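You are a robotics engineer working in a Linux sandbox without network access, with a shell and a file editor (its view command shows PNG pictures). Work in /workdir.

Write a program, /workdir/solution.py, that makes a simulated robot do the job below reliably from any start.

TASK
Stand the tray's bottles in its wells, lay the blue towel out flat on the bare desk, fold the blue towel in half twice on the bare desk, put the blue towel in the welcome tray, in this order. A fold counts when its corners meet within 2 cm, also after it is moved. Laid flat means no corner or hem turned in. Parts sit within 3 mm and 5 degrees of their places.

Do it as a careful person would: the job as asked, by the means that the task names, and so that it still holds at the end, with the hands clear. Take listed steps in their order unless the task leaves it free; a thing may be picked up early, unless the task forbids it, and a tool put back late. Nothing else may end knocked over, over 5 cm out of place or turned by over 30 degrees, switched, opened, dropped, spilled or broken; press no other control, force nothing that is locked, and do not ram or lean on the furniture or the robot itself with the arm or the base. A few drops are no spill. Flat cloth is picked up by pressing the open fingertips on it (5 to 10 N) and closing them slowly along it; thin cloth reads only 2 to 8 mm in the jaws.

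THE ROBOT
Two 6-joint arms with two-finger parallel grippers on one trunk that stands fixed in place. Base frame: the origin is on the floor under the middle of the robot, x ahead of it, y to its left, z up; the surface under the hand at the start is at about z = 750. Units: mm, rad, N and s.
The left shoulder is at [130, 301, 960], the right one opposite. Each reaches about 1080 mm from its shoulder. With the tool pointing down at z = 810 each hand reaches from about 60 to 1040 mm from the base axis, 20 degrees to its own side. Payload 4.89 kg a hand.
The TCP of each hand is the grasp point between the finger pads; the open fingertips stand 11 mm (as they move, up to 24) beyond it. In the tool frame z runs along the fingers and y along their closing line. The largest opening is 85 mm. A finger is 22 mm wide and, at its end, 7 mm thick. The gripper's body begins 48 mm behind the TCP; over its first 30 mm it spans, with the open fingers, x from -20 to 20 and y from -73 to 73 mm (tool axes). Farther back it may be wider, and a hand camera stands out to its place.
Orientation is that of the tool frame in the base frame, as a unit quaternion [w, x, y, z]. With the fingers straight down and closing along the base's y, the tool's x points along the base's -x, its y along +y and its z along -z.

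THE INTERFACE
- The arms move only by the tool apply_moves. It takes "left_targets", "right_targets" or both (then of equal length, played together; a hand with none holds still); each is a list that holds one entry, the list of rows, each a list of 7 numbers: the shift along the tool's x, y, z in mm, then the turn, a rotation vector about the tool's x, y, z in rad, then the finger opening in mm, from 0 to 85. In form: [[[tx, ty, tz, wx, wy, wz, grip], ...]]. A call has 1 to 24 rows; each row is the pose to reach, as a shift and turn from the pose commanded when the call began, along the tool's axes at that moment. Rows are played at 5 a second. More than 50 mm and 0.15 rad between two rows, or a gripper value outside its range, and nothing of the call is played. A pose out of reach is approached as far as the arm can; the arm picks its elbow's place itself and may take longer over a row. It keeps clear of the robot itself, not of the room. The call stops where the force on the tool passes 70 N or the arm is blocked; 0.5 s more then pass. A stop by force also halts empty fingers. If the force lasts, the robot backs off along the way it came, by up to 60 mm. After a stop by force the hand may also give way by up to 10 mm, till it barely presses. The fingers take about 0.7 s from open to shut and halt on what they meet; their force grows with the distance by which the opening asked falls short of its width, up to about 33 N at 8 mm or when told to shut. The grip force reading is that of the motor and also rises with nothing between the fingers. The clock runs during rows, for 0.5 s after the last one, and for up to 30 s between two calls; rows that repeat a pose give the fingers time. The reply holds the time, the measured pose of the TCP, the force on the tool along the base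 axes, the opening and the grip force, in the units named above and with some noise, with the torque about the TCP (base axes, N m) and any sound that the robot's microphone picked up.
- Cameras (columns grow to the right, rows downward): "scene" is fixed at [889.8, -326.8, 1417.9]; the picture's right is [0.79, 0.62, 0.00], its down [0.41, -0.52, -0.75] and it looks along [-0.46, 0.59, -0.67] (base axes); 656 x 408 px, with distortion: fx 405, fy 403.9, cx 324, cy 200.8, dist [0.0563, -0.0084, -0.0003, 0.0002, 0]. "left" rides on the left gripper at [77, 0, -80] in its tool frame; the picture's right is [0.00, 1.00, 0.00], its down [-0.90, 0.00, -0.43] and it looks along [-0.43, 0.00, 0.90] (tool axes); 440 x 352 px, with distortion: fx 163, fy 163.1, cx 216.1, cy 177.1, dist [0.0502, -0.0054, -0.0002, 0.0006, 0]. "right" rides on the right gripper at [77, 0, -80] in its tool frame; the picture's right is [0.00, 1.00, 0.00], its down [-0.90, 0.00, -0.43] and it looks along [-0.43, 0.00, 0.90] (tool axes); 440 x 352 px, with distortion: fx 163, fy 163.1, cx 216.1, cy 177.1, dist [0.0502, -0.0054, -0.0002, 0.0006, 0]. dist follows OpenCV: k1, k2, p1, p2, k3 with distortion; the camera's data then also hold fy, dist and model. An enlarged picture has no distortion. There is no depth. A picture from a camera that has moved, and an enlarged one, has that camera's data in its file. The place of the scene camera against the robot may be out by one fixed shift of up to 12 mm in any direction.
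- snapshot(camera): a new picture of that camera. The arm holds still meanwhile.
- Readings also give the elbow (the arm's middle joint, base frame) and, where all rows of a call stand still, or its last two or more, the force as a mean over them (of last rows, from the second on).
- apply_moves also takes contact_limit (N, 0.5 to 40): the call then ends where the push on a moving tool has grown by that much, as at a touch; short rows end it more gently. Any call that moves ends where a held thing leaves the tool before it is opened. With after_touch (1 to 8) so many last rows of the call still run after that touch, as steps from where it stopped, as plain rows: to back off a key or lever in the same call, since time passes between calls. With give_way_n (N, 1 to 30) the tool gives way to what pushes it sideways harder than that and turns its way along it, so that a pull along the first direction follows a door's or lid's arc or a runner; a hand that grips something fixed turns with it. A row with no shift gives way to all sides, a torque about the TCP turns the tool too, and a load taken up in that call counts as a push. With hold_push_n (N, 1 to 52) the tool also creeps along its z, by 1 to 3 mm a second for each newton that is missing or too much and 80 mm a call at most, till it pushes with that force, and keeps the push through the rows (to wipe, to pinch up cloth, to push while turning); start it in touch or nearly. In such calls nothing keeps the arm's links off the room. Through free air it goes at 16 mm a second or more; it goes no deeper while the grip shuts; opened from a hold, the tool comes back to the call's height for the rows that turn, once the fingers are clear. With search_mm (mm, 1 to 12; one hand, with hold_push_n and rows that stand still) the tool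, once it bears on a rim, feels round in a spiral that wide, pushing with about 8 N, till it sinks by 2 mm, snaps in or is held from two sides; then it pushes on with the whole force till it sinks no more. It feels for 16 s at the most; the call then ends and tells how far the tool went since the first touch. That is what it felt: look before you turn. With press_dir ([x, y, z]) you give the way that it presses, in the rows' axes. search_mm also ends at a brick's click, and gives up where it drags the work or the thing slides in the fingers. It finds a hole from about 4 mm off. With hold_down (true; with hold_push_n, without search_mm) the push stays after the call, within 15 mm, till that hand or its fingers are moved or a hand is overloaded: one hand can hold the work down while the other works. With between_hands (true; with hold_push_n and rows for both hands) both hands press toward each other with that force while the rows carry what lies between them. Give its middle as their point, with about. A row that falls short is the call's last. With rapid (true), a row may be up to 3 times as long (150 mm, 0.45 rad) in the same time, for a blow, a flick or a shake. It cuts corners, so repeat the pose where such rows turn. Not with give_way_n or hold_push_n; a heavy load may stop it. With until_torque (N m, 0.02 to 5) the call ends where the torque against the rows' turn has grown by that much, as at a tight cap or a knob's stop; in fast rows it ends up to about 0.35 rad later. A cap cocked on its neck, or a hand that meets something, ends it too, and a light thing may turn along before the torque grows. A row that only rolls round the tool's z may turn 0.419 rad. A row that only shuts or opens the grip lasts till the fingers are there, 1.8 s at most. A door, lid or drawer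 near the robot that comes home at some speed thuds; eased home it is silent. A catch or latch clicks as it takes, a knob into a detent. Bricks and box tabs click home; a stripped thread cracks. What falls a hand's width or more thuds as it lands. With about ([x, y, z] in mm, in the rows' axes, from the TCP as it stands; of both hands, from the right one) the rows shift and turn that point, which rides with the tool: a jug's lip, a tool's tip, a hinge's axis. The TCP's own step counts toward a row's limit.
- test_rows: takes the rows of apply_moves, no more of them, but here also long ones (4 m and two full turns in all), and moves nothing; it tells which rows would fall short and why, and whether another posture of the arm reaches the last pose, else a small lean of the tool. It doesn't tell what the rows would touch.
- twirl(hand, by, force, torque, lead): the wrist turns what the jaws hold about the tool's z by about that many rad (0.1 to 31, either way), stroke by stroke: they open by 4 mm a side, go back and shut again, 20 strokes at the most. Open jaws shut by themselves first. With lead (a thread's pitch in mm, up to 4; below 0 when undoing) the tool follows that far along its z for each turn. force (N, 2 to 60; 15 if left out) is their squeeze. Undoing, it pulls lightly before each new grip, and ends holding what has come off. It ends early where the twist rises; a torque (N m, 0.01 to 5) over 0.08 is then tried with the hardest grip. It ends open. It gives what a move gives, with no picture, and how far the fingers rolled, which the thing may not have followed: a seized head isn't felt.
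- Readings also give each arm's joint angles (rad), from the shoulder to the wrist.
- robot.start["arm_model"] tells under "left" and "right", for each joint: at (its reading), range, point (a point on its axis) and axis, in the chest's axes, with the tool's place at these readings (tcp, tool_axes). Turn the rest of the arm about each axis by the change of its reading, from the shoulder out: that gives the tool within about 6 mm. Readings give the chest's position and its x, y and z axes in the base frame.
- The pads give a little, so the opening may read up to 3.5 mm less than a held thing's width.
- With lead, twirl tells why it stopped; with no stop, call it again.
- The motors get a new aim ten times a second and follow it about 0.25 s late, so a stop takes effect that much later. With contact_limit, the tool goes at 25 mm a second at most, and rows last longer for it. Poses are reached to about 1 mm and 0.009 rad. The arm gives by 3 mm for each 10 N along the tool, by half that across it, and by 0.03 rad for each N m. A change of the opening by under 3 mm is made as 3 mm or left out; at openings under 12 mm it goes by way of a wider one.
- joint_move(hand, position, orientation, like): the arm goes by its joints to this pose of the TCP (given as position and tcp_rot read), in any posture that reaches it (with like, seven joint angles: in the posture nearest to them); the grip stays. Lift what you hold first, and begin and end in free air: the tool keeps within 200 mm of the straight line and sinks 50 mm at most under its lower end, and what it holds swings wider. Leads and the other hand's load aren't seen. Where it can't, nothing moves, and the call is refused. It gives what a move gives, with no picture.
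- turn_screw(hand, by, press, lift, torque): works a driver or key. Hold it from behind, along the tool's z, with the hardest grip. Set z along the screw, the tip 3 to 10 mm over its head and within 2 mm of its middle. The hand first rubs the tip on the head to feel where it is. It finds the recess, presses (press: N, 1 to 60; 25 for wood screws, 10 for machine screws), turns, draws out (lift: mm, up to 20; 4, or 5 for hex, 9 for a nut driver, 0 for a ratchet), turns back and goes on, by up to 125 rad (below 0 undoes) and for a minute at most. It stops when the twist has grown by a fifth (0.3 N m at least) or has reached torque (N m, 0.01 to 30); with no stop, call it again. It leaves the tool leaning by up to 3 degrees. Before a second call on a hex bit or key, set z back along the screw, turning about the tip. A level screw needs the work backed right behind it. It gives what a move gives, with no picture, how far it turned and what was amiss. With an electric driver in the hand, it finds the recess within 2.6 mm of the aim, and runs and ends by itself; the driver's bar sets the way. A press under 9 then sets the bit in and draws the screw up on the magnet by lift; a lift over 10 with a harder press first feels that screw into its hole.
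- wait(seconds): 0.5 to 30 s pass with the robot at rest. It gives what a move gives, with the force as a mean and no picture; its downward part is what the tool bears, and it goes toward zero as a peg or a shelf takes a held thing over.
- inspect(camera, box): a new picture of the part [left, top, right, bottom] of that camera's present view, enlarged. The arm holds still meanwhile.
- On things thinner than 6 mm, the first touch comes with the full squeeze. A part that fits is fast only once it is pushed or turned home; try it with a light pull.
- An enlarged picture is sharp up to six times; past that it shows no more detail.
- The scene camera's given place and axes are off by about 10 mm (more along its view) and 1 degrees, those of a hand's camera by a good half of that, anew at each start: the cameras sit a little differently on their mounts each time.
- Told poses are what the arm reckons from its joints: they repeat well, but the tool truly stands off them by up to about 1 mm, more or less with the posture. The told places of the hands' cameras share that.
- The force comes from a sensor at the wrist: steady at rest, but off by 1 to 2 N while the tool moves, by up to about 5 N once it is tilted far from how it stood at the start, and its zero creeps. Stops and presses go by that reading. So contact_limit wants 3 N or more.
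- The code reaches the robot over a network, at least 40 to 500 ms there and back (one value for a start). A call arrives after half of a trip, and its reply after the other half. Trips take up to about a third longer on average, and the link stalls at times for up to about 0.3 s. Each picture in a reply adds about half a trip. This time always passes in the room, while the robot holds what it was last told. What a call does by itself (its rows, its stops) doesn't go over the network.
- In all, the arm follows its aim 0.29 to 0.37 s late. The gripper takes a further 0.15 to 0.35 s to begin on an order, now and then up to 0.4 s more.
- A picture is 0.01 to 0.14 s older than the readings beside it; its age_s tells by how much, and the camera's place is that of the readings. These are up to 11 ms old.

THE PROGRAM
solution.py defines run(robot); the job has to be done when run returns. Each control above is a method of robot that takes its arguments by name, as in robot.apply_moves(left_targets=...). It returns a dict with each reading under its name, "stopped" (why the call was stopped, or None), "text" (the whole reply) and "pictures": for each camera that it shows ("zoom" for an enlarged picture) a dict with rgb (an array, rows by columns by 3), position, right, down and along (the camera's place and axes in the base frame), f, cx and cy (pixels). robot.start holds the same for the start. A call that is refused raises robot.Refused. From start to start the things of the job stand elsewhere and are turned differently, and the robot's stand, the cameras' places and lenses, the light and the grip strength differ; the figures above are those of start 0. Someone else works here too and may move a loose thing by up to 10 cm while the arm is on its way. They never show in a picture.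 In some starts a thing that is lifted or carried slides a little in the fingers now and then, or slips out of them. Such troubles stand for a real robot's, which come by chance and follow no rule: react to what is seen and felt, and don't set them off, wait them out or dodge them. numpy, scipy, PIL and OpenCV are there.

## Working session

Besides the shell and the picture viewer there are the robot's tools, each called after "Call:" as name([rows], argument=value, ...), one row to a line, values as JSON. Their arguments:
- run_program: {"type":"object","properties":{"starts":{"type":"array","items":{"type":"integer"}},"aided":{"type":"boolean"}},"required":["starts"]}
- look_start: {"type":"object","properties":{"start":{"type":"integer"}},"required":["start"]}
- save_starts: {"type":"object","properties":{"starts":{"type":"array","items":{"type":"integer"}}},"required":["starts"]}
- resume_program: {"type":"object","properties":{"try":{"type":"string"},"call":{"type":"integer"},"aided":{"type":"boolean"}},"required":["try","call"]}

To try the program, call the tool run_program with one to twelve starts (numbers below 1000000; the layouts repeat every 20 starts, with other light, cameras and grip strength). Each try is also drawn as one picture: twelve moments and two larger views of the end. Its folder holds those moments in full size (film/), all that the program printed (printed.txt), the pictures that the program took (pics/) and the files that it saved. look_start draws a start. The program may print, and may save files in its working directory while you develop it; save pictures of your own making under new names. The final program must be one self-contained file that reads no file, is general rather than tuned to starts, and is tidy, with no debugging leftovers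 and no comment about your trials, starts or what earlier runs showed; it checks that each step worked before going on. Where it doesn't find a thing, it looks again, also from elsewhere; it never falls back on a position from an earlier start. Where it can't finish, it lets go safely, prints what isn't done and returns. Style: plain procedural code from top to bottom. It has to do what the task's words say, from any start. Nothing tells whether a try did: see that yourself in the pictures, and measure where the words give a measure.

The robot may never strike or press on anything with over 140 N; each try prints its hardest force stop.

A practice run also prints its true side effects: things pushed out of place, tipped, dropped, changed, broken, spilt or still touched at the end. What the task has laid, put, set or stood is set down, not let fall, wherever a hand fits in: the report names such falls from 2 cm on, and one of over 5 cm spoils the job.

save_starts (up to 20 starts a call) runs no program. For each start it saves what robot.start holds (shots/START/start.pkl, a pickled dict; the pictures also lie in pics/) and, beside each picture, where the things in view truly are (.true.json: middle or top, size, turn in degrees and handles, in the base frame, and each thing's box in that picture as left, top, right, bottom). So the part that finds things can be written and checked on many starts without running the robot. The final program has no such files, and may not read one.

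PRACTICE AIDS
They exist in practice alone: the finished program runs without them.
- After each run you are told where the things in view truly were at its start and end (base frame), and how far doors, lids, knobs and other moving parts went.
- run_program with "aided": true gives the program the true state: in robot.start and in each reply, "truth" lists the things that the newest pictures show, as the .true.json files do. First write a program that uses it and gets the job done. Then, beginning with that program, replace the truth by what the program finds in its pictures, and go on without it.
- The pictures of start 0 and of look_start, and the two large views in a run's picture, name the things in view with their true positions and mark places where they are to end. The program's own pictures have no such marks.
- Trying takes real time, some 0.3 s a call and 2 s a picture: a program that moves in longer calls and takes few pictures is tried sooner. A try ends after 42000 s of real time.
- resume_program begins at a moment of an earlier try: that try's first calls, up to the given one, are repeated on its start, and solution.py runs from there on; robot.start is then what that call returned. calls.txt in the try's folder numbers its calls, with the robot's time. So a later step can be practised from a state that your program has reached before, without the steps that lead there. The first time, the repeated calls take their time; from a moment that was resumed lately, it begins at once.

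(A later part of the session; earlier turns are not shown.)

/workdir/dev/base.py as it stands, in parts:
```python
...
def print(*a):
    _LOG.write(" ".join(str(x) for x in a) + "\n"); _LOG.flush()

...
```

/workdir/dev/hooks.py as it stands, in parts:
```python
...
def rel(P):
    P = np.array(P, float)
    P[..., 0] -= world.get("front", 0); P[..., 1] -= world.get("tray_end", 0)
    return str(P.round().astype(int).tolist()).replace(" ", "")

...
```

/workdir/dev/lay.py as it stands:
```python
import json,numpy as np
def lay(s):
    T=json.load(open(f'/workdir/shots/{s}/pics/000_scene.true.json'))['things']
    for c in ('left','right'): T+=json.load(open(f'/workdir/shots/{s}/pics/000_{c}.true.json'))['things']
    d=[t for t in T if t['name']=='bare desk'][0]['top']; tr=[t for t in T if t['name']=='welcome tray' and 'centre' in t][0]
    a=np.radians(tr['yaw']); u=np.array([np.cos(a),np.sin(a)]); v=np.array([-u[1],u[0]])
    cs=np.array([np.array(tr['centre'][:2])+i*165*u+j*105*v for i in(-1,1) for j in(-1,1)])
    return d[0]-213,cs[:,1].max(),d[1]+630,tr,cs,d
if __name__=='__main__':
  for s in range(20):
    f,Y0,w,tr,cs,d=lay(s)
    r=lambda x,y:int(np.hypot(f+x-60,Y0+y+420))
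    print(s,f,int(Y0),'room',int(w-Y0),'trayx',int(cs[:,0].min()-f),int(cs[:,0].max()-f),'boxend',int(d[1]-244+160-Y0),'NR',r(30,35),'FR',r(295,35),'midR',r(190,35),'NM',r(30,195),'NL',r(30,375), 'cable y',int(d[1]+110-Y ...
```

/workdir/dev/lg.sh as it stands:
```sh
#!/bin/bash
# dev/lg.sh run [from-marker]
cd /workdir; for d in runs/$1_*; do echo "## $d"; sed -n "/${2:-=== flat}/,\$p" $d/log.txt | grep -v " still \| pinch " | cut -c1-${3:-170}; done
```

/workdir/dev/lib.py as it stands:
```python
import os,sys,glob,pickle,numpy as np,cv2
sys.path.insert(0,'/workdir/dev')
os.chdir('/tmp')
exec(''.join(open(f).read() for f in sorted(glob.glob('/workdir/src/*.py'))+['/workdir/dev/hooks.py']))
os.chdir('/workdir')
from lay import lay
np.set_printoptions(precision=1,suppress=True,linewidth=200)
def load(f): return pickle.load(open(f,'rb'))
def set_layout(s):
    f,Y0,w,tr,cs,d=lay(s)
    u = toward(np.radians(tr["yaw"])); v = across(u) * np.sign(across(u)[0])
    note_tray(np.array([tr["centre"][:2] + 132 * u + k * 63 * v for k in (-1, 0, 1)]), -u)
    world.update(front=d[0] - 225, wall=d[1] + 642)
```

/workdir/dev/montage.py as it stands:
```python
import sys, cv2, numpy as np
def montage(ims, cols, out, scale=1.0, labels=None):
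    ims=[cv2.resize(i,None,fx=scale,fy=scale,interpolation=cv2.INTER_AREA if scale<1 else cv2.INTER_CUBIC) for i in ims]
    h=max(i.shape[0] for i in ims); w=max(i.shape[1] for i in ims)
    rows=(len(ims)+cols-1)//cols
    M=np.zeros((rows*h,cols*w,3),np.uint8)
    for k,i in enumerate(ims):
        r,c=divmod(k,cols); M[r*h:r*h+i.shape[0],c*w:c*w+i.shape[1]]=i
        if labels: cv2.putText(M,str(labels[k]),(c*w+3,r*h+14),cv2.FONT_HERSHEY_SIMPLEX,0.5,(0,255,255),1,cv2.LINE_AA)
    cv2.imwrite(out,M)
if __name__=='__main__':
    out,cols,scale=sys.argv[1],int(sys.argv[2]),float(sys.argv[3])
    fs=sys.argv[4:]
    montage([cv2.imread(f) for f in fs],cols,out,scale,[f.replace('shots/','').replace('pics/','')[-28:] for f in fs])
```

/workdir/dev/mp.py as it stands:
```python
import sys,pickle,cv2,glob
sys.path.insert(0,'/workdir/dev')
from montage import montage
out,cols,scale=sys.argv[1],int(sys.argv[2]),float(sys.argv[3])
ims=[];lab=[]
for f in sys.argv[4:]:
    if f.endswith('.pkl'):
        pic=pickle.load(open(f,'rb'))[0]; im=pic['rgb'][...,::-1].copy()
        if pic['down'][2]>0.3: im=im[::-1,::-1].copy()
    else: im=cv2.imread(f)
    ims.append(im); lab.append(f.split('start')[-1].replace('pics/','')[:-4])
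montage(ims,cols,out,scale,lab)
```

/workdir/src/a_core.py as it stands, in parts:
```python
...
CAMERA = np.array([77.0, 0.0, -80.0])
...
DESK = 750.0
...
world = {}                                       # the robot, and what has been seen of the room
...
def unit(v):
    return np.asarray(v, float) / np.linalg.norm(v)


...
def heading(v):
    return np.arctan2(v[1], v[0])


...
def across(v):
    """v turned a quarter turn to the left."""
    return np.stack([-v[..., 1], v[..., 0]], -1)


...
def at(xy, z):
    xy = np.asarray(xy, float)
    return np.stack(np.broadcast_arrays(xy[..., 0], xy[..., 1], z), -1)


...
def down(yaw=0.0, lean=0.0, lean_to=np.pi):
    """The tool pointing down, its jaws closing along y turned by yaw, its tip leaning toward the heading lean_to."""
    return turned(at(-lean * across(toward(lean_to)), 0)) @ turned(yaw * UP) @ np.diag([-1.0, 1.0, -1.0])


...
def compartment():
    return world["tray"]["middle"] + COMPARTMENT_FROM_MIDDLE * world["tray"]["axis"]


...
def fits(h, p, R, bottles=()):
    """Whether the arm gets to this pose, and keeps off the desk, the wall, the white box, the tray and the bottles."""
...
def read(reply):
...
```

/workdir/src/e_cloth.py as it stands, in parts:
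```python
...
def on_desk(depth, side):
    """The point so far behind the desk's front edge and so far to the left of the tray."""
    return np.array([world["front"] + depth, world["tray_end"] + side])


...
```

View /workdir/runs/051_start1/film.png

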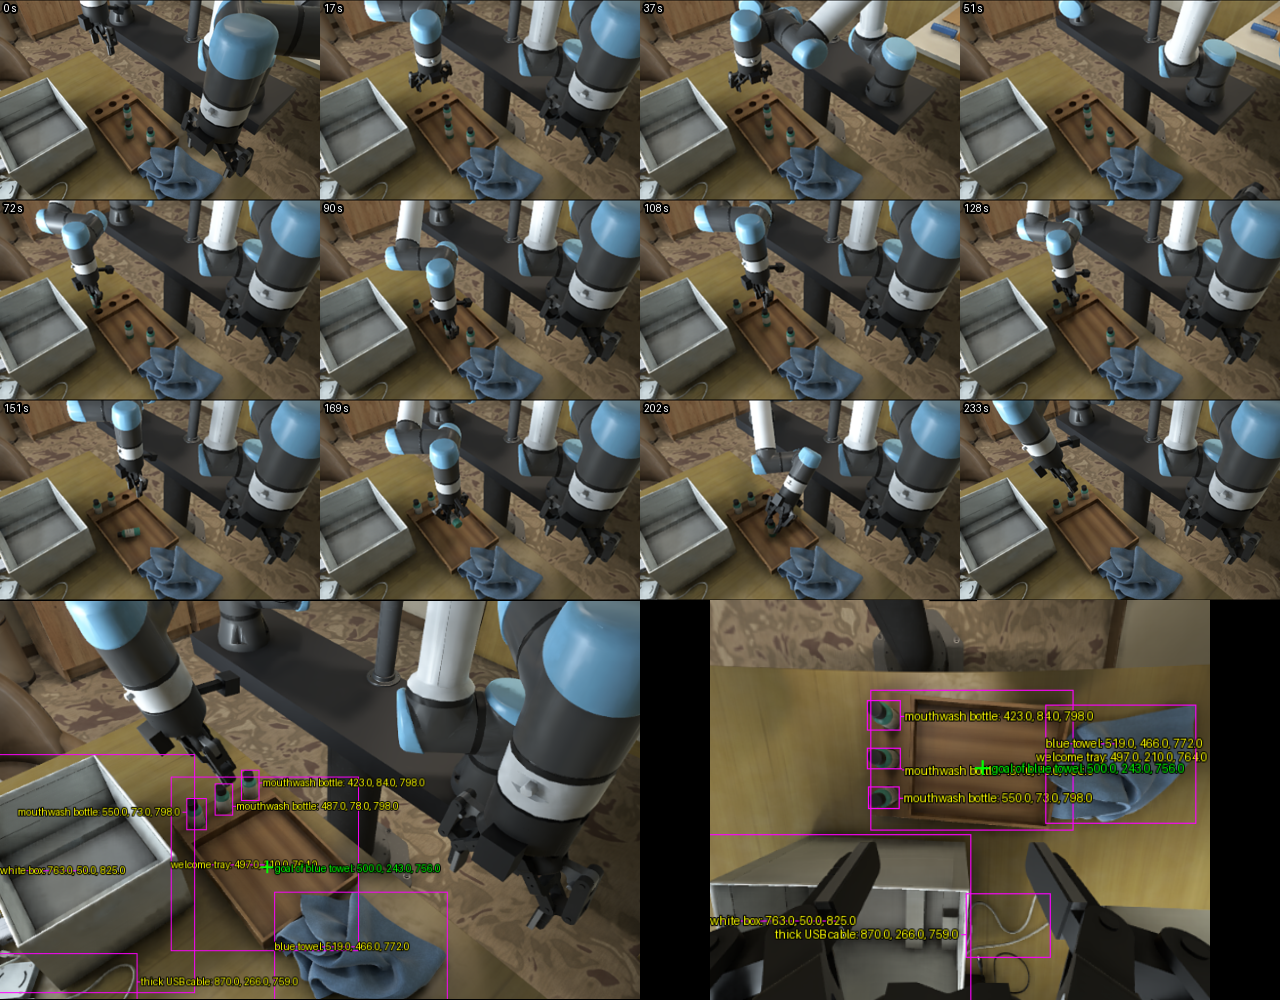

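```bash
cd /workdir; for r in 047_start6 048_start11 049_start6 050_start11; do echo "## $r"; grep -v " still \| survey " runs/$r/log.txt | cut -c1-230; ls runs/$r/*.pkl | xargs -n1 basename | tr '\n' ' '; done; cat dev/hem.py | head -80
```

```text
## 047_start6
349 state /workdir/runs/035_start6/159_l.pkl 0.4
363 pinch l[172,398,780]o=4.1 r[174,34,801]o=36.3
370 pinch l[172,398,780]o=4.1 r[175,34,780]o=4.1
391 FOLD1 call 19 len 397 widths [134, 148, 144] sides [403, 135, 397, 142] area 0.484 top-bottom [-3, -4] [-3, -8] z [3, 3, 9, 9]
396 touch l[160,43,772]o=62.5 r[-88,-923,1056]o=85.1
401 pinch l[160,71,783]o=8.1 r[-88,-923,1056]o=85.1
408 hold l[155,367,799]o=7.8 r[-88,-923,1056]o=85.1
415 FOLD2 call 32 len 204 widths [154, 143, 146] sides [191, 140, 205, 130] area 0.247 along [-4, -1, -8, 14] across [0, 7, -4, -4] XY 22 3D 30 z [3, 9, 21, 27]
415 open 0.26 top 791 [[201,418,753],[198,400,777],[197,422,771],[208,415,759]] SPREAD 30
419 touch l[164,390,786]o=40.3 r[-88,-923,1056]o=85.1 [0.1, -0.1, 2.9]
423 pinched l[164,373,789]o=3.7 r[-88,-923,1056]o=85.1 open 0.26 top 792 [[199,419,753],[190,363,789],[194,421,765],[205,417,759]] SPREAD 67
425 pulled l[163,394,794]o=3.3 r[-88,-923,1056]o=85.1 open 0.25 top 793 [[203,418,753],[190,384,793],[197,422,766],[208,416,760]] SPREAD 54
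432 FIXED call 43 len 191 widths [153, 145, 148] sides [193, 141, 189, 132] area 0.237 along [1, 3, -4, 1] across [1, 7, -4, -3] XY 13 3D 26 z [3, 9, 15, 29]
432 fixed l[196,320,1071]o=85.1 r[-88,-923,1056]o=85.1 open 0.26 top 789 [[204,417,753],[200,417,779],[199,422,765],[210,415,759]] SPREAD 26
001_l.pkl 002_l.pkl 004_l.pkl 019_l.pkl 021_l.pkl 032_l.pkl 037_s.pkl 039_s.pkl 043_l.pkl 044_s.pkl ## 048_start11
276 state /workdir/runs/035_start11/126_l.pkl 0.5
295 pinch l[169,404,781]o=4.8 r[170,45,798]o=35.6
302 pinch l[169,404,781]o=4.8 r[170,45,780]o=3.6
322 FOLD1 call 19 len 398 widths [144, 149, 147] sides [406, 144, 401, 144] area 0.496 top-bottom [-1, -7] [-1, -7] z [3, 5, 9, 9]
328 touch l[158,48,773]o=62.4 r[58,-700,1059]o=85.2
333 pinch l[158,74,783]o=7.6 r[57,-700,1059]o=85.2
339 hold l[153,372,800]o=7.2 r[57,-700,1059]o=85.2
347 FOLD2 call 32 len 204 widths [155, 145, 145] sides [172, 136, 206, 148] area 0.240 along [-3, 0, -9, 12] across [0, 8, -3, -5] XY 21 3D 28 z [4, 9, 23, 28]
347 open 0.26 top 791 [[198,422,754],[195,407,778],[195,428,773],[206,420,759]] SPREAD 28
352 touch l[160,398,787]o=40.8 r[58,-700,1059]o=85.2 [-0.5, 0.3, 2.3]
360 pinched l[161,381,790]o=8.8 r[57,-700,1059]o=85.2 open 0.25 top 797 [[198,416,755],[191,373,797],[191,399,761],[197,400,758]] SPREAD 61
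363 pulled l[160,401,794]o=8.4 r[58,-700,1059]o=85.2 open 0.25 top 800 [[203,434,755],[192,394,800],[191,418,764],[198,417,758]] SPREAD 61
370 FIXED call 43 len 201 widths [150, 142, 144] sides [193, 135, 195, 125] area 0.232 along [-6, 10, -12, 8] across [6, 0, -2, -3] XY 22 3D 41 z [5, 8, 15, 42]
370 fixed l[194,325,1071]o=85.2 r[57,-700,1059]o=85.2 open 0.26 top 795 [[203,434,755],[195,419,792],[195,439,765],[198,417,758]] SPREAD 41
001_l.pkl 002_l.pkl 004_l.pkl 019_l.pkl 021_l.pkl 032_l.pkl 037_s.pkl 039_s.pkl 043_l.pkl 044_s.pkl ## 049_start6
349 state /workdir/runs/035_start6/159_l.pkl 0.4
367 pinch l[172,399,780]o=5.2 r[175,34,800]o=36.3
379 pinch l[172,399,780]o=5.2 r[175,34,781]o=4.1
399 FOLD1 call 18 len 397 widths [138, 148, 145] sides [404, 140, 397, 145] area 0.489 top-bottom [-2, -3] [-3, -7] z [3, 3, 9, 9]
408 pinch l[150,71,780]o=8.5 r[-91,-923,1058]o=85.1
414 hold l[150,362,796]o=7.8 r[-91,-923,1058]o=85.1
420 FOLD2 call 28 len 200 widths [149, 146, 149] sides [197, 143, 198, 143] area 0.245 along [-8, -6, -1, 16] across [-2, 5, 0, -3] XY 24 3D 34 z [3, 9, 16, 27]
435 top layer l[169,370,791]o=4.1 r[-91,-922,1058]o=85.1 [0.5, 0.6, 1.5]
443 FIXED call 38 len 195 widths [148, 147, 150] sides [195, 145, 189, 143] area 0.241 along [-5, -3, 2, 7] across [-3, 4, 0, -1] XY 12 3D 27 z [3, 9, 16, 27]
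453 PATTED call 44 len 195 widths [147, 147, 150] sides [196, 145, 189, 143] area 0.241 along [-6, -3, 2, 6] across [-3, 5, -1, -1] XY 12 3D 24 z [3, 9, 16, 23]
001_l.pkl 003_l.pkl 018_l.pkl 020_l.pkl 028_l.pkl 030_l.pkl 038_l.pkl 040_l.pkl 044_l.pkl ## 050_start11
276 state /workdir/runs/035_start11/126_l.pkl 0.5
296 pinch l[169,405,781]o=4.8 r[170,44,798]o=35.6
307 pinch l[169,405,781]o=4.8 r[169,44,780]o=5.6
327 FOLD1 call 18 len 399 widths [145, 149, 145] sides [410, 144, 401, 139] area 0.497 top-bottom [-1, -7] [-2, -9] z [3, 5, 8, 9]
342 pinch l[151,74,779]o=8.8 r[59,-699,1064]o=85.2
348 hold l[144,371,798]o=8.4 r[59,-698,1064]o=85.2
354 FOLD2 call 28 len 200 widths [153, 143, 147] sides [173, 138, 195, 151] area 0.240 along [-5, -3, -4, 12] across [0, 9, -1, -7] XY 22 3D 31 z [4, 8, 19, 28]
365 top layer l[163,378,792]o=3.6 r[59,-699,1064]o=85.2 [0.0, 0.5, 3.1]
373 FIXED call 38 len 193 widths [153, 145, 146] sides [180, 145, 183, 152] area 0.234 along [-1, 1, -1, 1] across [0, 8, -1, -6] XY 14 3D 28 z [4, 9, 18, 31]
384 PATTED call 44 len 192 widths [153, 145, 148] sides [193, 143, 183, 137] area 0.237 along [-1, 1, -1, 1] across [-1, 7, -2, -5] XY 12 3D 21 z [4, 9, 17, 25]
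001_l.pkl 003_l.pkl 018_l.pkl 020_l.pkl 028_l.pkl 030_l.pkl 038_l.pkl 040_l.pkl 044_l.pkl import sys,pickle,glob,numpy as np,cv2
sys.path.insert(0,'/workdir/dev')
import os; os.chdir('/tmp')
from base import *
os.chdir('/workdir')
import builtins; print=builtins.print
from scipy.ndimage import map_coordinates, gaussian_filter1d

def blueness(rgb):
    f = cv2.GaussianBlur(rgb.astype(np.float32), (0, 0), 0.7)
    return (f[..., 2] - f[..., 0]) / (f[..., 2] + f[..., 0] + 10)

def outline2(pic, z=754):
    m = blue(pic["rgb"]).astype(np.uint8)
    big = cv2.resize(blueness(pic["rgb"]), None, fx=3, fy=3, interpolation=cv2.INTER_LINEAR)
    near = cv2.resize(cv2.dilate(m, np.ones((5, 5))), None, fx=3, fy=3, interpolation=cv2.INTER_NEAREST)
    cs, _ = cv2.findContours(((big > 0.03) & (near > 0)).astype(np.uint8), cv2.RETR_EXTERNAL, cv2.CHAIN_APPROX_NONE)
    P = on_plane(pic, (max(cs, key=cv2.contourArea)[:, 0] - 1) / 3, z)[:, :2]
    if cv2.contourArea(P.astype(np.float32), True) < 0:
        P = P[::-1]
    P = gaussian_filter1d(P, 2, axis=0, mode="wrap")
    s = np.r_[0, np.cumsum(np.linalg.norm(np.diff(P, axis=0), axis=1))]
    t = np.arange(0, s[-1], 2.0)
    return np.c_[np.interp(t, s, P[:, 0]), np.interp(t, s, P[:, 1])]

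def line(Q):
    c = Q.mean(0)
    d = np.linalg.svd(Q - c, full_matrices=False)[2][0]
    d *= np.sign(d @ (Q[-1] - Q[0]))
    return c, d, np.abs((Q - c) @ [-d[1], d[0]]).max()

def find_corners(P):
    n = len(P)
    a, b = P - np.roll(P, 8, 0), np.roll(P, -8, 0) - P
    turn = np.arctan2(a[:, 0] * b[:, 1] - a[:, 1] * b[:, 0], (a * b).sum(1))
    out = []
    for i in range(n):
        if turn[i] < 0.8 or turn[i] < turn[np.arange(i - 8, i + 9) % n].max():
            continue
        c1, d1, e1 = line(P[np.arange(i - 22, i - 2) % n]); c2, d2, e2 = line(P[np.arange(i + 3, i + 23) % n])
        ang = 180 - np.degrees(np.arctan2(d1[0] * d2[1] - d1[1] * d2[0], d1 @ d2))
        t = np.linalg.lstsq(np.c_[d1, -d2], c2 - c1, rcond=None)[0]
        K = c1 + t[0] * d1
        out.append(dict(i=i, p=K, ang=ang, err=max(e1, e2), blunt=np.linalg.norm(P - K, axis=1).min(), d=(-d1, d2)))
    return out

def profile(pic, P, idx):
    n = len(P)
    t = P[(idx + 2) % n] - P[(idx - 2) % n]; t /= np.linalg.norm(t, axis=1)[:, None]
    nin = np.c_[-t[:, 1], t[:, 0]]
    g = pic["rgb"].astype(np.float32).sum(2)
    out = []
    for o in (-14, -7, -3, 3, 6, 12, 20):
        uv = project(pic, np.c_[P[idx % n] + o * nin, np.full(len(idx), 754)])
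        out.append(np.median(map_coordinates(g, uv.T[::-1], order=1, mode="nearest")))
    out = np.array(out)
    return np.r_[out[1:3] / out[0], out[3:6] / out[6]]

if __name__ == '__main__':
    np.set_printoptions(precision=2, suppress=True, linewidth=200)
    rows = []
    for f in sorted(glob.glob('runs/008_start*/*.pkl')):
        if not any(k in f for k in ('heap', 'line', 'peaks', 'flat', 'half', 'quarter')): continue
        pic, T, _ = pickle.load(open(f, 'rb'))
        oc = np.array([t for t in T if t['name'] == 'blue towel'][0]['own_corners'])
        P = outline2(pic)
        for c in find_corners(P):
            d = np.linalg.norm(oc[:, :2] - c['p'], axis=1)
            if abs(c['ang'] - 90) < 25 and c['err'] < 2.5:
                rows.append((d.min(), f[14:-4], c['ang'], c['err'], c['blunt'], oc[d.argmin(), 2], profile(pic, P, np.arange(c['i'] - 25, c['i'] - 5)), profile(pic, P, np.arange(c['i'] + 5, c['i'] + 25))))
    for r in sorted(rows, key=lambda r: r[0]):
        print(f"{r[0]:.0f} {r[1]} ang {r[2]:.0f} err {r[3]:.1f} blunt {r[4]:.1f} z {r[5]:.0f}", r[6][[1,2,3]], r[7][[1,2,3]])
```

```bash
cd /workdir; python3 dev/mp.py view/a.png 4 0.9 runs/049_start6/{018,030,040,044}_l.pkl runs/050_start11/{018,030,040,044}_l.pkl
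```

```text
(no output)
```

View /workdir/view/a.png

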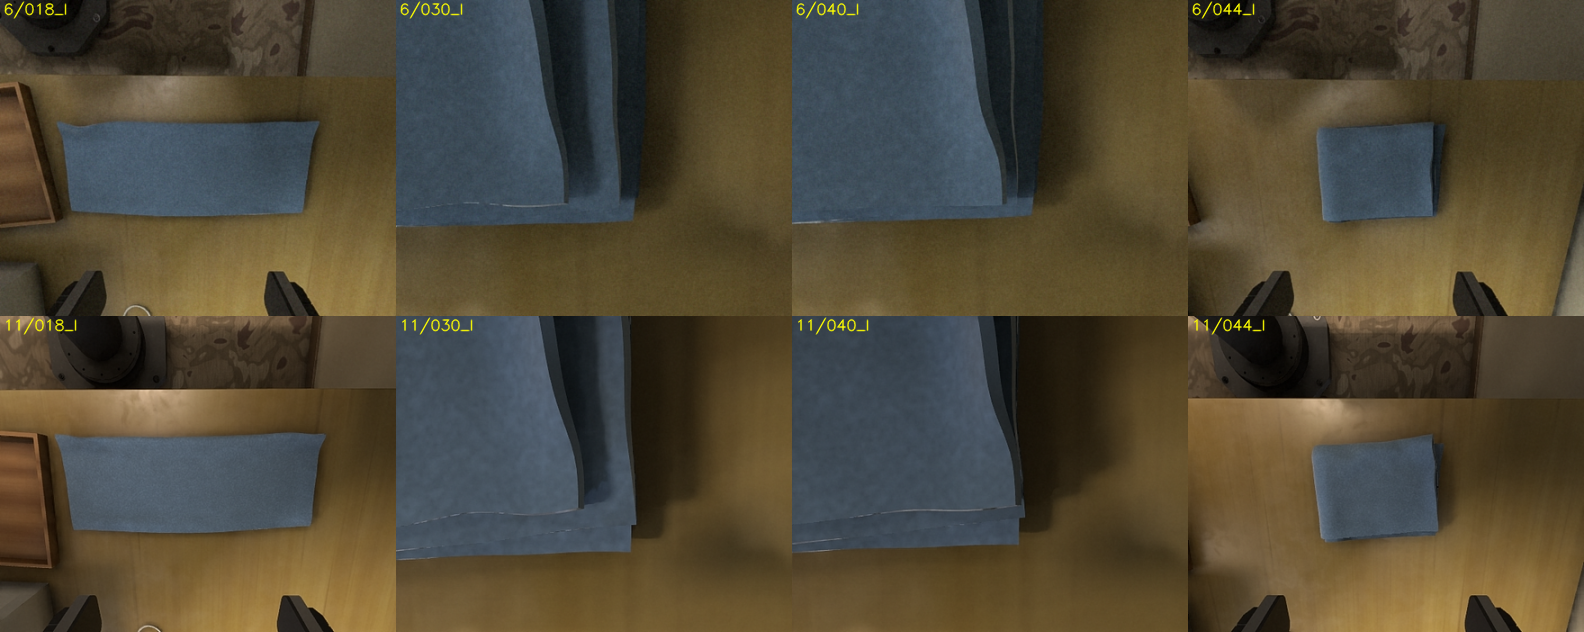

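```bash
cd /workdir; grep -h " taut " runs/*/log.txt | awk '{print $3}' | sort -n | head -12 | tr '\n' ' '; echo; dev/lg.sh 035 | grep -v "flat?" | head -150
```

```text
132 195 198 198 203 203 204 206 209 209 209 216 
## runs/035_start0
153 === flat 82
161 survey 33 open 0.29 top 827 [[216,242,753],[277,125,753],[198,88,753],[109,288,753]]
161 spread False 34 [[199,116],[123,300]] stalls 0
208 taut 198 l[89,355,1090]o=3.5 r[86,38,1089]o=6.1 open 0.18 top 1085 [[110,266,810],[109,34,980],[76,28,1065],[63,387,1048]]
229 survey 70 open 0.59 top 799 [[39,265,753],[224,33,753],[263,23,790],[300,401,765]]
229 spread False 737 [[67,268],[267,29]] stalls 0
274 taut 312 l[89,472,1090]o=4.0 r[87,38,1089]o=2.4 open 0.25 top 1078 [[89,487,1059],[96,190,827],[88,37,1077],[98,346,841]]
297 survey 64 open 0.56 top 784 [[284,495,765],[46,183,754],[295,26,765],[67,343,754]]
297 drag [[294,37],[140,55]]
324 survey 56 open 0.48 top 787 [[288,474,763],[53,169,754],[124,30,765],[72,322,754]]
324 spread False 36 [[78,172],[134,50]] stalls 1
361 taut 132 l[83,174,1088]o=5.1 r[93,34,1082]o=9.6 open 0.19 top 1079 [[202,320,764],[78,187,1052],[92,25,1058],[12,107,753]]
369 STOP stopped in row 15 (left hand): the force on the tool passed its limit at 76 N (the readings are from after the stop) (hand on the other arm); the comm l[239,177,
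369 trouble stopped in row 15 (left hand): the force on the tool passed its limit at 76 N (the readings are from after the stop) (hand on the other arm); the commanded po
380 SHORT l[237,178,928]o=50.4 r[-26,-877,1043]o=85.1 t: 380.4 | left_position: [677.0, 451.1, 928.1] | left_tcp_rot: [0.005, -0.676, 0.737, 0.019] | left_force: [-1.4, 0
380 trouble a hand fell short l[237,178,928]o=50.4 r[-26,-877,1043]o=85.1
380 end
## runs/035_start1
## runs/035_start11
145 === flat 82
152 survey 32 open 0.31 top 820 [[178,258,753],[244,151,754],[172,90,762],[63,292,753]]
152 spread False 108 [[158,130],[66,312]] stalls 0
195 taut 203 l[90,360,1090]o=6.4 r[88,41,1090]o=4.4 open 0.14 top 1083 [[91,383,800],[163,49,866],[74,23,1061],[74,363,1056]]
215 survey 100 open 0.85 top 780 [[31,388,753],[98,3,753],[249,35,760],[325,414,753]]
215 spread True 906 [[55,377],[120,26]] stalls 0
255 taut 356 l[90,409,1090]o=5.2 r[88,40,1089]o=4.8 open 0.1 top 1079 [[90,422,1060],[82,27,1049],[108,23,812],[113,414,813]]
276 survey 117 open 1.0 top 758 [[25,421,753],[19,31,755],[317,23,754],[317,422,753]]
276 === fold1 126
323 survey 58 open 0.5 top 776 [[201,423,755],[204,26,753],[210,25,759],[209,421,759]] PAIRS 9
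323 FOLD1 call 143 len 399 widths [148, 148, 145] sides [402, 148, 401, 143] area 0.497 top-bottom [-1, -6] [-2, -8] z [3, 5, 9, 9]
344 leans [0.6, 0.6, 0.6, 0.6, 0.6, 0.6, 0.6, 0.6, 0.6, 0.6, 0.6, 0.6, 0.6, 0.6, 0.6]
362 survey 30 open 0.27 top 780 [[195,363,767],[214,360,761],[229,352,754],[214,350,767]] SPREAD 38
362 FOLD2 call 157 len 207 widths [161, 152, 144] sides [183, 141, 203, 148] area 0.257 along [9, -3, -12, 6] across [14, 2, -15, -1] XY 36 3D 38 z [4, 11, 17, 17]
372 fold gripped l[198,160,787]o=7.6 r[57,-699,1064]o=85.2 open 0.26 top 789 [[195,363,767],[214,360,761],[229,352,755],[214,347,768]] SPREAD 38
372 leans [0.87, 0.87, 0.87, 0.87, 0.87, 0.81, 0.57, 0.33]
387 survey 29 open 0.27 top 787 [[224,-44,774],[241,-52,767],[250,-59,760],[236,-65,773]] SPREAD 33
387 TRAY call 171 len 205 widths [155, 150, 142] sides [189, 147, 178, 139] area 0.250 along [3, -3, 10, -10] across [12, 3, -1, -14] XY 30 3D 33 z [10, 17, 23, 24]
387 in tray [[-98.0, -67.0], [90.0, -72.0], [86.0, 75.0], [-92.0, 71.0]]
387 end
## runs/035_start17
144 === flat 83
150 survey 34 open 0.29 top 822 [[184,179,753],[255,69,753],[181,11,755],[75,218,753]]
150 spread False 80 [[180,37],[92,228]] stalls 0
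195 taut 209 l[90,349,1090]o=7.2 r[85,36,1088]o=5.2 open 0.19 top 1105 [[98,230,838],[117,65,1004],[77,15,1066],[82,347,1047]]
219 survey 63 open 0.53 top 805 [[64,249,753],[224,43,770],[277,12,786],[325,383,771]]
219 spread False 629 [[93,251],[220,103]] stalls 0
255 taut 195 l[89,238,1089]o=4.0 r[87,35,1088]o=3.6 open 0.12 top 1078 [[89,246,1059],[152,60,943],[115,50,753],[114,274,820]]
276 survey 84 open 0.71 top 787 [[353,226,754],[216,146,753],[-36,4,752],[67,299,753]]
278 survey 83 open 0.71 top 787 [[353,226,754],[216,146,753],[-36,4,752],[67,299,753]]
278 spread False 818 [[84,278],[25,-14]] stalls 0
320 taut 290 l[89,340,1090]o=3.6 r[86,35,1089]o=7.6 open 0.12 top 1097 [[105,345,812],[90,134,839],[69,87,1048],[80,351,1051]]
342 survey 97 open 0.83 top 773 [[38,340,753],[58,84,760],[355,88,760],[332,359,753]]
342 spread False 895 [[63,326],[81,28]] stalls 0
382 taut 311 l[90,350,1091]o=4.0 r[86,35,1088]o=4.8 open 0.09 top 1092 [[85,365,1051],[83,99,1074],[130,144,833],[104,364,813]]
404 survey 95 open 0.83 top 775 [[338,365,753],[358,97,756],[59,103,753],[42,359,755]]
404 spread False 891 [[65,343],[79,49]] stalls 1
432 taut 305 l[90,343,1091]o=4.0 r[85,36,1088]o=6.8 open 0.1 top 1080 [[99,355,813],[100,43,796],[80,96,1052],[79,353,1055]]
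454 survey 99 open 0.84 top 781 [[41,353,753],[47,51,756],[302,105,766],[337,355,753]]
454 spread False 916 [[66,338],[74,20]] stalls 2
491 taut 325 l[90,373,1090]o=4.0 r[86,37,1088]o=4.0 open 0.12 top 1085 [[84,389,1052],[73,74,1063],[138,148,839],[105,392,813]]
513 survey 98 open 0.84 top 780 [[341,383,754],[356,65,759],[66,117,753],[45,389,756]]
513 spread False 902 [[67,374],[77,68]] stalls 3
552 taut 314 l[91,361,1090]o=5.2 r[86,36,1089]o=4.8 open 0.12 top 1082 [[108,380,812],[106,31,797],[81,90,1045],[78,371,1056]]
573 survey 111 open 0.96 top 778 [[39,379,753],[45,-15,756],[262,80,769],[335,374,753]]
573 drag [[44,-16],[140,55]]
596 survey 101 open 0.87 top 771 [[36,374,753],[208,86,758],[309,-25,753],[332,369,753]]
596 drag [[141,-19],[140,55]]
618 survey 90 open 0.78 top 793 [[36,366,753],[209,101,777],[239,-8,780],[332,356,753]]
618 spread False 249 [[54,346],[159,27]] stalls 0
650 taut 342 l[91,434,1090]o=4.0 r[86,35,1088]o=7.2 open 0.15 top 1096 [[90,456,1070],[124,92,1053],[99,-19,989],[102,338,826]]
672 survey 81 open 0.71 top 777 [[289,452,770],[370,112,753],[218,-9,774],[58,335,754]]
672 drag [[223,-24],[140,55]]
695 trouble the jaws did not catch the towel l[237,16,799]o=58.0 r[-41,-930,1061]o=85.2
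702 survey 82 open 0.71 top 777 [[289,452,770],[370,112,753],[218,-19,764],[58,335,754]]
702 drag [[221,-26],[140,55]]
729 survey 71 open 0.61 top 779 [[291,444,771],[319,84,753],[103,27,768],[56,319,754]]
729 spread False 162 [[79,310],[167,47]] stalls 0
773 taut 276 l[90,424,1090]o=4.0 r[86,36,1088]o=6.0 open 0.13 top 1082 [[108,394,811],[80,3,873],[74,53,1017],[90,441,1065]]
795 survey 93 open 0.8 top 774 [[45,394,753],[106,0,758],[234,49,760],[276,429,762]]
795 spread True 944 [[71,382],[128,19]] stalls 0
824 taut 366 l[90,408,1090]o=4.0 r[87,34,1089]o=4.0 open 0.1 top 1082 [[89,427,1064],[84,35,1049],[91,29,815],[94,421,813]]
846 survey 115 open 0.99 top 761 [[26,427,753],[21,38,756],[317,29,753],[315,427,758]]
846 === fold1 350
892 survey 57 open 0.5 top 787 [[203,425,757],[203,26,753],[211,30,757],[188,426,764]] PAIRS 17
892 FOLD1 call 367 len 395 widths [139, 147, 147] sides [396, 134, 392, 143] area 0.482 top-bottom [4, -8] [2, 15] z [3, 7, 7, 14]
916 leans [0.35, 0.58, 0.6, 0.6, 0.6, 0.6, 0.6, 0.6, 0.45, 0.25]
937 survey 32 open 0.28 top 778 [[49,-489,767],[20,-501,756],[42,-491,754],[51,-490,775]] SPREAD 38
937 FOLD2 call 383 len 219 widths [151, 151, 148] sides [195, 148, 219, 131] area 0.268 along [2, -21, 9, 11] across [2, -7, 3, 2] XY 33 3D 38 z [4, 6, 17, 25]
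937 trouble the folded towel lies out of reach l[31,291,1081]o=85.2 r[159,-559,1070]o=84.8
937 end
## runs/035_start18
308 === flat 185
314 survey 33 open 0.28 top 821 [[195,259,753],[263,147,753],[198,96,754],[83,295,753]]
314 spread False 59 [[196,124],[101,308]] stalls 0
358 taut 206 l[90,370,1090]o=6.3 r[88,40,1090]o=5.9 open 0.16 top 1086 [[101,264,828],[91,29,975],[78,36,1052],[80,377,1055]]
379 survey 66 open 0.55 top 800 [[60,268,753],[222,0,754],[253,43,775],[267,382,779]]
379 spread False 719 [[90,268],[262,24]] stalls 0
417 taut 297 l[90,394,1090]o=3.8 r[89,39,1089]o=6.3 open 0.13 top 1084 [[85,409,1049],[69,42,1038],[23,54,852],[103,392,811]]
439 survey 97 open 0.82 top 785 [[268,407,763],[258,21,778],[82,-8,768],[40,384,756]]
439 spread True 738 [[282,42],[276,396]] stalls 0
474 taut 353 l[90,401,1090]o=6.6 r[88,40,1090]o=6.6 open 0.16 top 1109 [[92,413,1081],[86,29,1109],[-7,36,903],[91,401,843]]
496 survey 80 open 0.68 top 788 [[101,415,759],[121,28,788],[179,37,753],[271,397,753]]
496 spread False 846 [[63,397],[78,49]] stalls 1
532 taut 346 l[90,399,1090]o=6.6 r[86,40,1090]o=3.5 open 0.17 top 1079 [[115,414,1045],[110,26,1041],[55,47,838],[88,432,875]]
553 survey 98 open 0.84 top 787 [[297,415,753],[337,29,753],[48,51,759],[106,443,754]]
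553 spread True 940 [[126,423],[76,63]] stalls 2
581 taut 363 l[90,405,1090]o=3.8 r[88,38,1090]o=3.8 open 0.13 top 1079 [[68,419,813],[83,23,816],[83,30,1050],[82,422,1050]]
602 survey 114 open 0.99 top 759 [[41,421,754],[47,23,753],[342,33,753],[336,419,753]]
602 === fold1 287
651 survey 56 open 0.51 top 770 [[203,422,753],[201,27,754],[193,22,757],[198,418,760]] PAIRS 10
651 FOLD1 call 304 len 395 widths [146, 144, 144] sides [396, 142, 394, 137] area 0.480 top-bottom [-5, 8] [-4, 5] z [3, 4, 7, 10]
676 leans [0.05, 0.25, 0.48, 0.6, 0.6, 0.6, 0.6, 0.4, 0.2, -0.02]
697 survey 30 open 0.27 top 781 [[24,-426,763],[33,-410,757],[45,-408,753],[38,-427,770]] SPREAD 29
697 FOLD2 call 320 len 206 widths [159, 149, 144] sides [179, 134, 198, 157] area 0.251 along [10, -2, -11, 3] across [10, 8, -8, -9] XY 28 3D 29 z [3, 7, 13, 20]
710 fold gripped l[78,454,1080]o=85.0 r[223,-493,788]o=6.6 open 0.26 top 786 [[24,-426,763],[33,-410,757],[45,-408,753],[38,-427,770]] SPREAD 29
710 leans [0.61, 0.37, 0.53, 0.77, 0.87, 0.73, 0.49, 0.25]
732 survey 30 open 0.27 top 785 [[91,-313,768],[75,-306,767],[74,-290,761],[92,-300,776]] SPREAD 29
732 TRAY call 335 len 210 widths [161, 147, 143] sides [179, 128, 204, 158] area 0.255 along [12, -4, -10, 3] across [9, 8, -8, -9] XY 29 3D 29 z [11, 17, 18, 26]
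732 in tray [[101.0, 64.0], [-78.0, 66.0], [-105.0, -59.0], [96.0, -94.0]]
732 end
## runs/035_start6
146 === flat 84
152 survey 33 open 0.29 top 824 [[232,235,753],[303,125,753],[239,70,758],[123,272,754]]
152 drag [[237,70],[140,55]]
178 survey 44 open 0.38 top 823 [[234,223,753],[200,1,775],[121,17,753],[121,274,754]]
178 spread False 117 [[138,285],[129,43]] stalls 0
220 taut 251 l[91,351,1089]o=7.0 r[85,35,1088]o=6.7 open 0.12 top 1084 [[99,378,797],[115,8,851],[91,22,1055],[64,405,1067]]
242 survey 110 open 0.97 top 762 [[7,387,753],[69,-2,753],[349,38,753],[299,416,754]]
242 spread True 963 [[35,373],[90,17]] stalls 0
271 taut 359 l[91,412,1091]o=4.4 r[85,35,1088]o=4.1 open 0.08 top 1080 [[86,428,1053],[84,32,1046],[101,29,815],[102,424,814]]
292 survey 111 open 0.97 top 773 [[19,422,753],[18,36,755],[315,29,754],[315,426,753]]
292 spread True 971 [[44,406],[43,51]] stalls 1
328 taut 353 l[90,402,1090]o=4.4 r[84,36,1088]o=3.7 open 0.1 top 1078 [[81,420,1054],[83,26,1047],[103,29,808],[103,424,813]]
348 survey 114 open 1.0 top 759 [[23,417,753],[25,29,754],[320,25,754],[316,422,753]]
348 === fold1 159
392 survey 58 open 0.51 top 767 [[201,422,753],[207,26,753],[209,23,759],[209,420,759]] PAIRS 10
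392 FOLD1 call 176 len 396 widths [150, 148, 147] sides [397, 146, 395, 149] area 0.491 top-bottom [-3, -2] [-2, -8] z [3, 3, 9, 9]
411 leans [0.6, 0.6, 0.6, 0.6, 0.6, 0.6, 0.6, 0.6, 0.6, 0.6, 0.6, 0.6, 0.6, 0.6, 0.6, 0.6]
429 survey 30 open 0.27 top 777 [[181,339,764],[203,329,759],[207,318,753],[190,324,770]] SPREAD 35
429 FOLD2 call 191 len 206 widths [162, 153, 144] sides [198, 156, 177, 141] area 0.256 along [9, -2, -10, 4] across [12, 8, -15, -5] XY 33 3D 35 z [3, 9, 14, 20]
440 fold gripped l[107,144,788]o=6.7 r[-91,-923,1056]o=85.1 open 0.27 top 787 [[181,339,764],[203,329,759],[207,318,753],[190,325,770]] SPREAD 35
440 leans [0.87, 0.87, 0.87, 0.87, 0.87, 0.81, 0.57, 0.33]
452 survey 30 open 0.28 top 784 [[196,-36,771],[217,-41,765],[221,-52,759],[205,-49,776]] SPREAD 32
452 TRAY call 204 len 208 widths [160, 152, 144] sides [203, 157, 180, 141] area 0.257 along [8, -3, -9, 4] across [11, 7, -14, -5] XY 30 3D 32 z [9, 15, 21, 26]
452 in tray [[-113.0, -65.0], [88.0, -91.0], [98.0, 66.0], [-82.0, 72.0]]
452 end
```

```bash
cd /workdir; cat > /tmp/t.py <<'E'
exec(open('/workdir/dev/lib.py').read())
def pose(target,distance,yaw,lean):
    R = down(yaw, lean, yaw + np.pi)
    return target - R @ (CAMERA + distance * unit([-0.26, 0, 0.966])),R
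for s in range(20):
    set_layout(s)
    ax=world['tray']['axis']
    if ax[1]<0: world['tray_end']+=45
    out=[]
    for yaw in (-2.36,-2.1):
        out.append(fits('left',*pose(at(on_desk(195,415),DESK+20),190,yaw,-0.28)))
        w=ax*np.sign(ax[1])
        c=compartment()+85*w-60*across(w)
        out.append(fits('left',*pose(at(c,DESK+25),190,yaw+heading(w)-np.pi/2,-0.28)))
    out.append(fits('left',*pose(at(on_desk(195,40),DESK+10),190,2.36,-0.28)))
    print(s,round(world['front']),round(world['tray_end']),round(world['wall']-world['tray_end']),ax.round(2),round(np.degrees(heading(ax))),rel(compartment()),out)
E
python3 /tmp/t.py
```

```text
0 440 275 661 [-0.1  1. ] 94 [150,-139] [False, True, True, True, True]
1 340 382 554 [0.1 1. ] 86 [159,-139] [False, True, False, True, True]
2 490 273 663 [0.1 1. ] 87 [135,-137] [False, True, True, True, True]
3 490 174 662 [0.1 1. ] 86 [159,-139] [False, True, True, True, True]
4 440 220 666 [-0.  1.] 91 [134,-134] [False, True, True, True, True]
5 440 271 665 [0. 1.] 88 [144,-136] [False, True, True, True, True]
6 490 323 663 [-0.1  1. ] 96 [136,-142] [False, True, True, True, True]
7 440 322 664 [0. 1.] 89 [145,-134] [False, True, False, True, True]
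8 440 171 665 [0. 1.] 88 [148,-136] [False, True, True, True, True]
9 490 278 658 [-0.1  1. ] 95 [141,-141] [False, True, True, True, True]
10 490 209 577 [0.1 1. ] 86 [153,-139] [False, True, False, True, True]
11 340 104 682 [0.1 1. ] 86 [159,-139] [False, True, True, True, True]
12 440 271 665 [0. 1.] 89 [129,-134] [False, True, True, True, True]
13 390 205 681 [-0.  1.] 90 [127,-132] [False, True, True, True, True]
14 440 219 667 [-0.1  1. ] 93 [165,-137] [False, True, True, True, True]
15 390 240 596 [0.1 1. ] 87 [164,-137] [False, True, True, True, True]
16 490 173 663 [-0.  1.] 92 [136,-136] [False, True, True, True, True]
17 440 376 560 [ 0.1 -1. ] -86 [142,-250] [False, True, False, True, True]
18 390 209 627 [ 0.1 -1. ] -87 [170,-248] [False, True, True, True, True]
19 390 322 664 [0.1 1. ] 87 [144,-137] [False, True, False, True, True]
```

```bash
cd /workdir; cat dev/surveys.py dev/sv.py; python3 dev/sv.py view/a.png 4 $(python3 dev/surveys.py 16 runs/035_start17)
```

```text
import sys,glob,pickle
for d in sys.argv[2:]:
    n=0
    for f in sorted(glob.glob(d+'/*_l.pkl')):
        pic,tr,hd,w=pickle.load(open(f,'rb'))
        if 'wall' in w and hd['left']['p'][2]>1060 and n<int(sys.argv[1]): print(f); n+=1
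# top-down rectified views of survey pictures with outline, tips and true corners
import sys
exec(open('/workdir/dev/lib.py').read())
def rect(f,res=1.6):
    pic,tr,hd,w=load(f); world.update(w)
    X,Y=np.meshgrid(np.arange(440,-60,-res),np.arange(540,-110,-res),indexing='ij')
    G=at(np.stack([X+w['front'],Y+w['tray_end']],-1),DESK+6)
    uv=project(pic,G).astype(np.float32)
    im=cv2.remap(pic['rgb'],uv[...,0],uv[...,1],cv2.INTER_LINEAR)[...,::-1].copy()
    im=np.clip(im.astype(float)*1.5,0,255).astype(np.uint8)
    px=lambda p:(int((540-(p[1]-w['tray_end']))/res),int((440-(p[0]-w['front']))/res))
    o=towel_outline(pic,DESK+4)
    if o is not None:
        for t in tips(o): cv2.circle(im,px(t['point']),4,(0,255,0) if t['square'] else (0,160,255),1)
    for t in tr or []:
        if 'own_corners' in t:
            for i,c in enumerate(t['own_corners']): cv2.putText(im,str(i),px(on_level(pic,project(pic,np.array(c)),DESK+6)),0,0.45,(0,0,255),1)
    cv2.putText(im,f.split('/')[-2].replace('start','')+'/'+f.split('/')[-1][:3],(2,12),0,0.45,(0,255,255),1)
    return im
if __name__=='__main__':
    out,cols=sys.argv[1],int(sys.argv[2]); ims=[rect(f) for f in sys.argv[3:]]
    while len(ims)%cols: ims.append(ims[0]*0)
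    cv2.imwrite(out,np.vstack([np.hstack(ims[i:i+cols]) for i in range(0,len(ims),cols)]))
```

View /workdir/view/a.png

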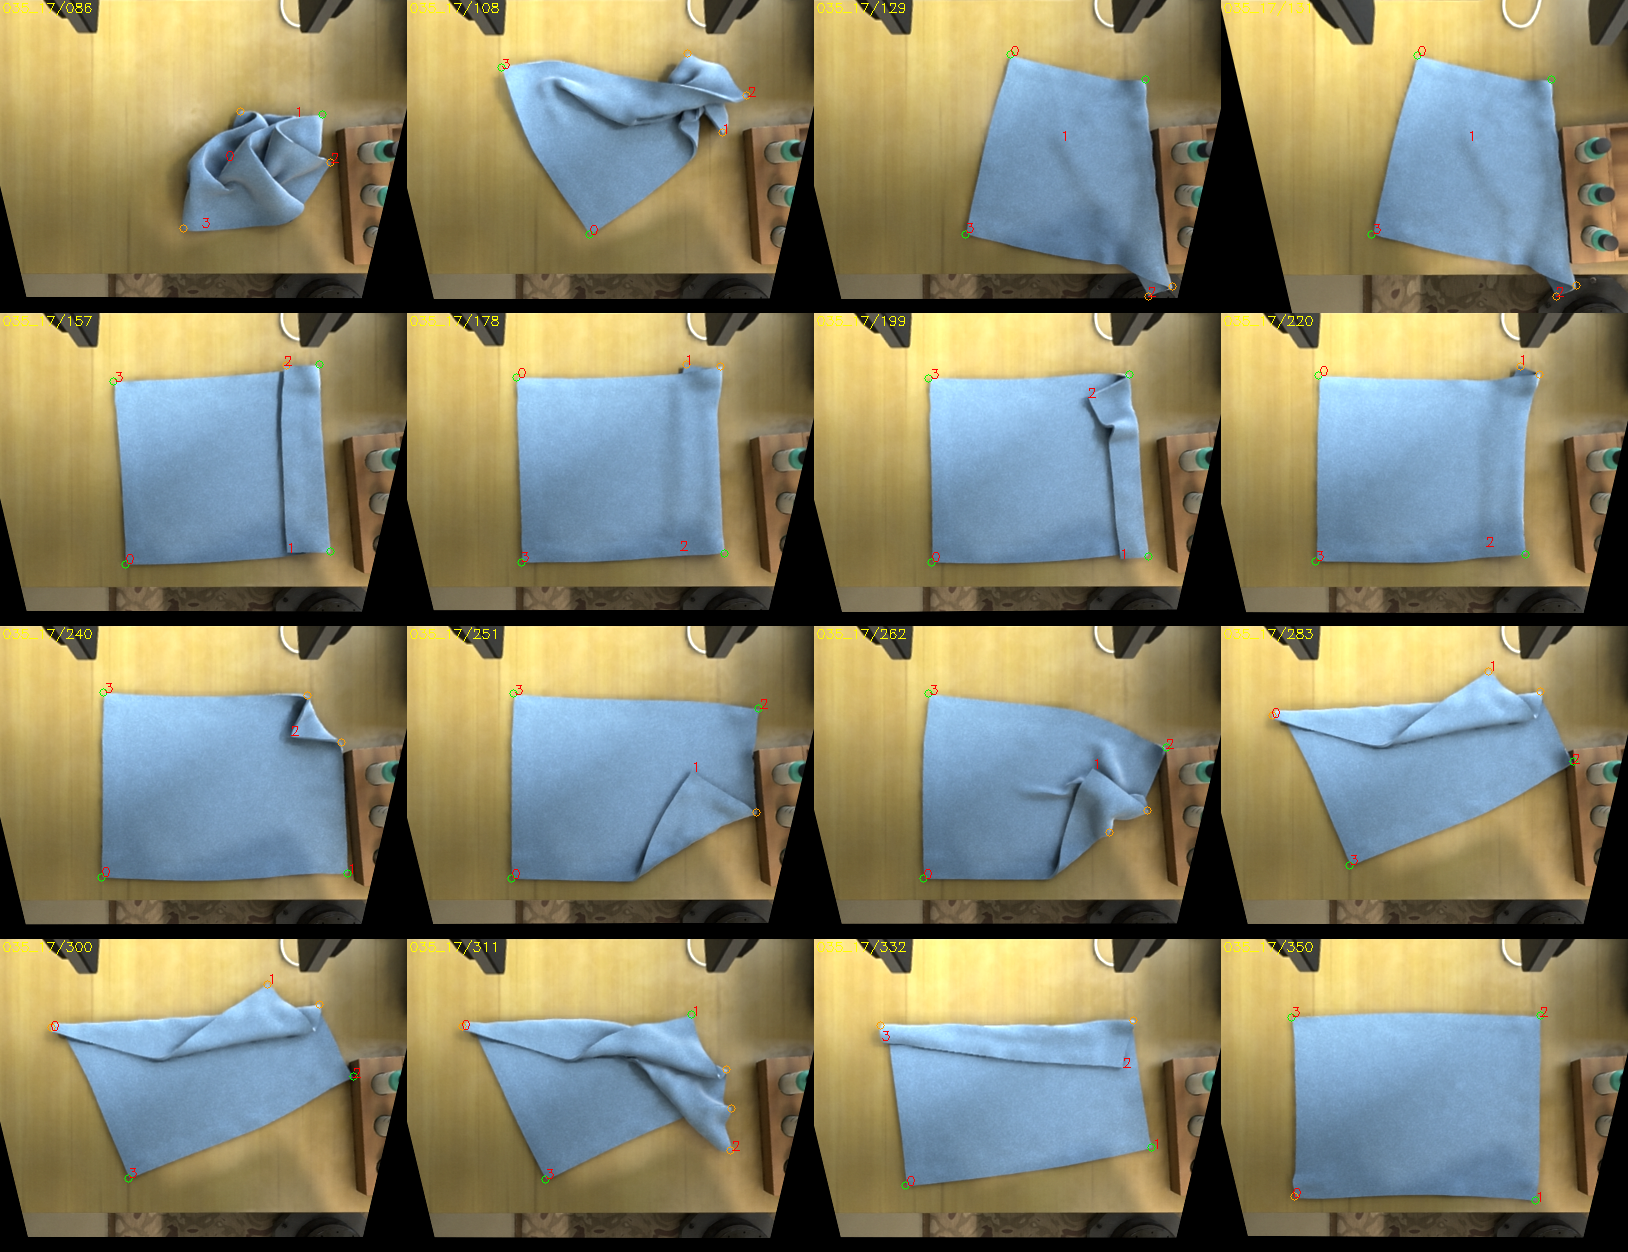

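```bash
cd /workdir; grep -h SHORT runs/*/log.txt | cut -c1-620 | tail -8; tail -8 runs/035_start0/calls.txt
```

```text
386 SHORT l[151,-148,1065]o=8.0 r[119,-580,1041]o=85.2 t: 386.4 | left_position: [491.5, -47.2, 1064.8] | left_tcp_rot: [0.414, 0.893, -0.162, -0.074] | left_force: [1.2, 0.6, 0.3] | left_wrist_torque: [0.0, -0.01, -0.2] | left_opening: 8.0 | left_gripper_force: 43.8 | left_joint angles: [0.3, 0.23, 0.0, 1.721, 1.887, 0.703, 3.053] | left_elbow: [151.0, 384.0, 1373.9] | left hand out of reach, approached as far as the arm can: row 18 (row 18: joint 6 at its end (1 is at the shoulder); short by 22.0 mm and 0.07 rad) | right_position: [459.3, -479.5, 1040.6] | right_tcp_ro
380 SHORT l[237,178,928]o=50.4 r[-26,-877,1043]o=85.1 t: 380.4 | left_position: [677.0, 451.1, 928.1] | left_tcp_rot: [0.005, -0.676, 0.737, 0.019] | left_force: [-1.4, 0.0, -0.2] | left_wrist_torque: [-0.01, -0.19, 0.0] | left_opening: 50.4 | left_gripper_force: 0.1 | left_joint angles: [-0.255, 0.386, 0.0, 1.67, 2.047, 1.609, 1.23] | left_elbow: [217.0, 453.0, 1353.9] | right_position: [414.4, -603.5, 1042.7] | right_tcp_rot: [0.017, -0.011, 1.0, 0.005] | right_force: [0.2, 0.3, 0.1] | right_wrist_torque: [-0.05, 0.04, 0.01] | right_opening: 85.1 | right_gripper_force: 0.0 | 
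148 357.9 s apply_moves
149 359.5 s apply_moves
150 361.0 s apply_moves
151 365.3 s apply_moves
152 369.2 s apply_moves
153 373.0 s apply_moves
154 375.3 s apply_moves
155 380.4 s apply_moves
```

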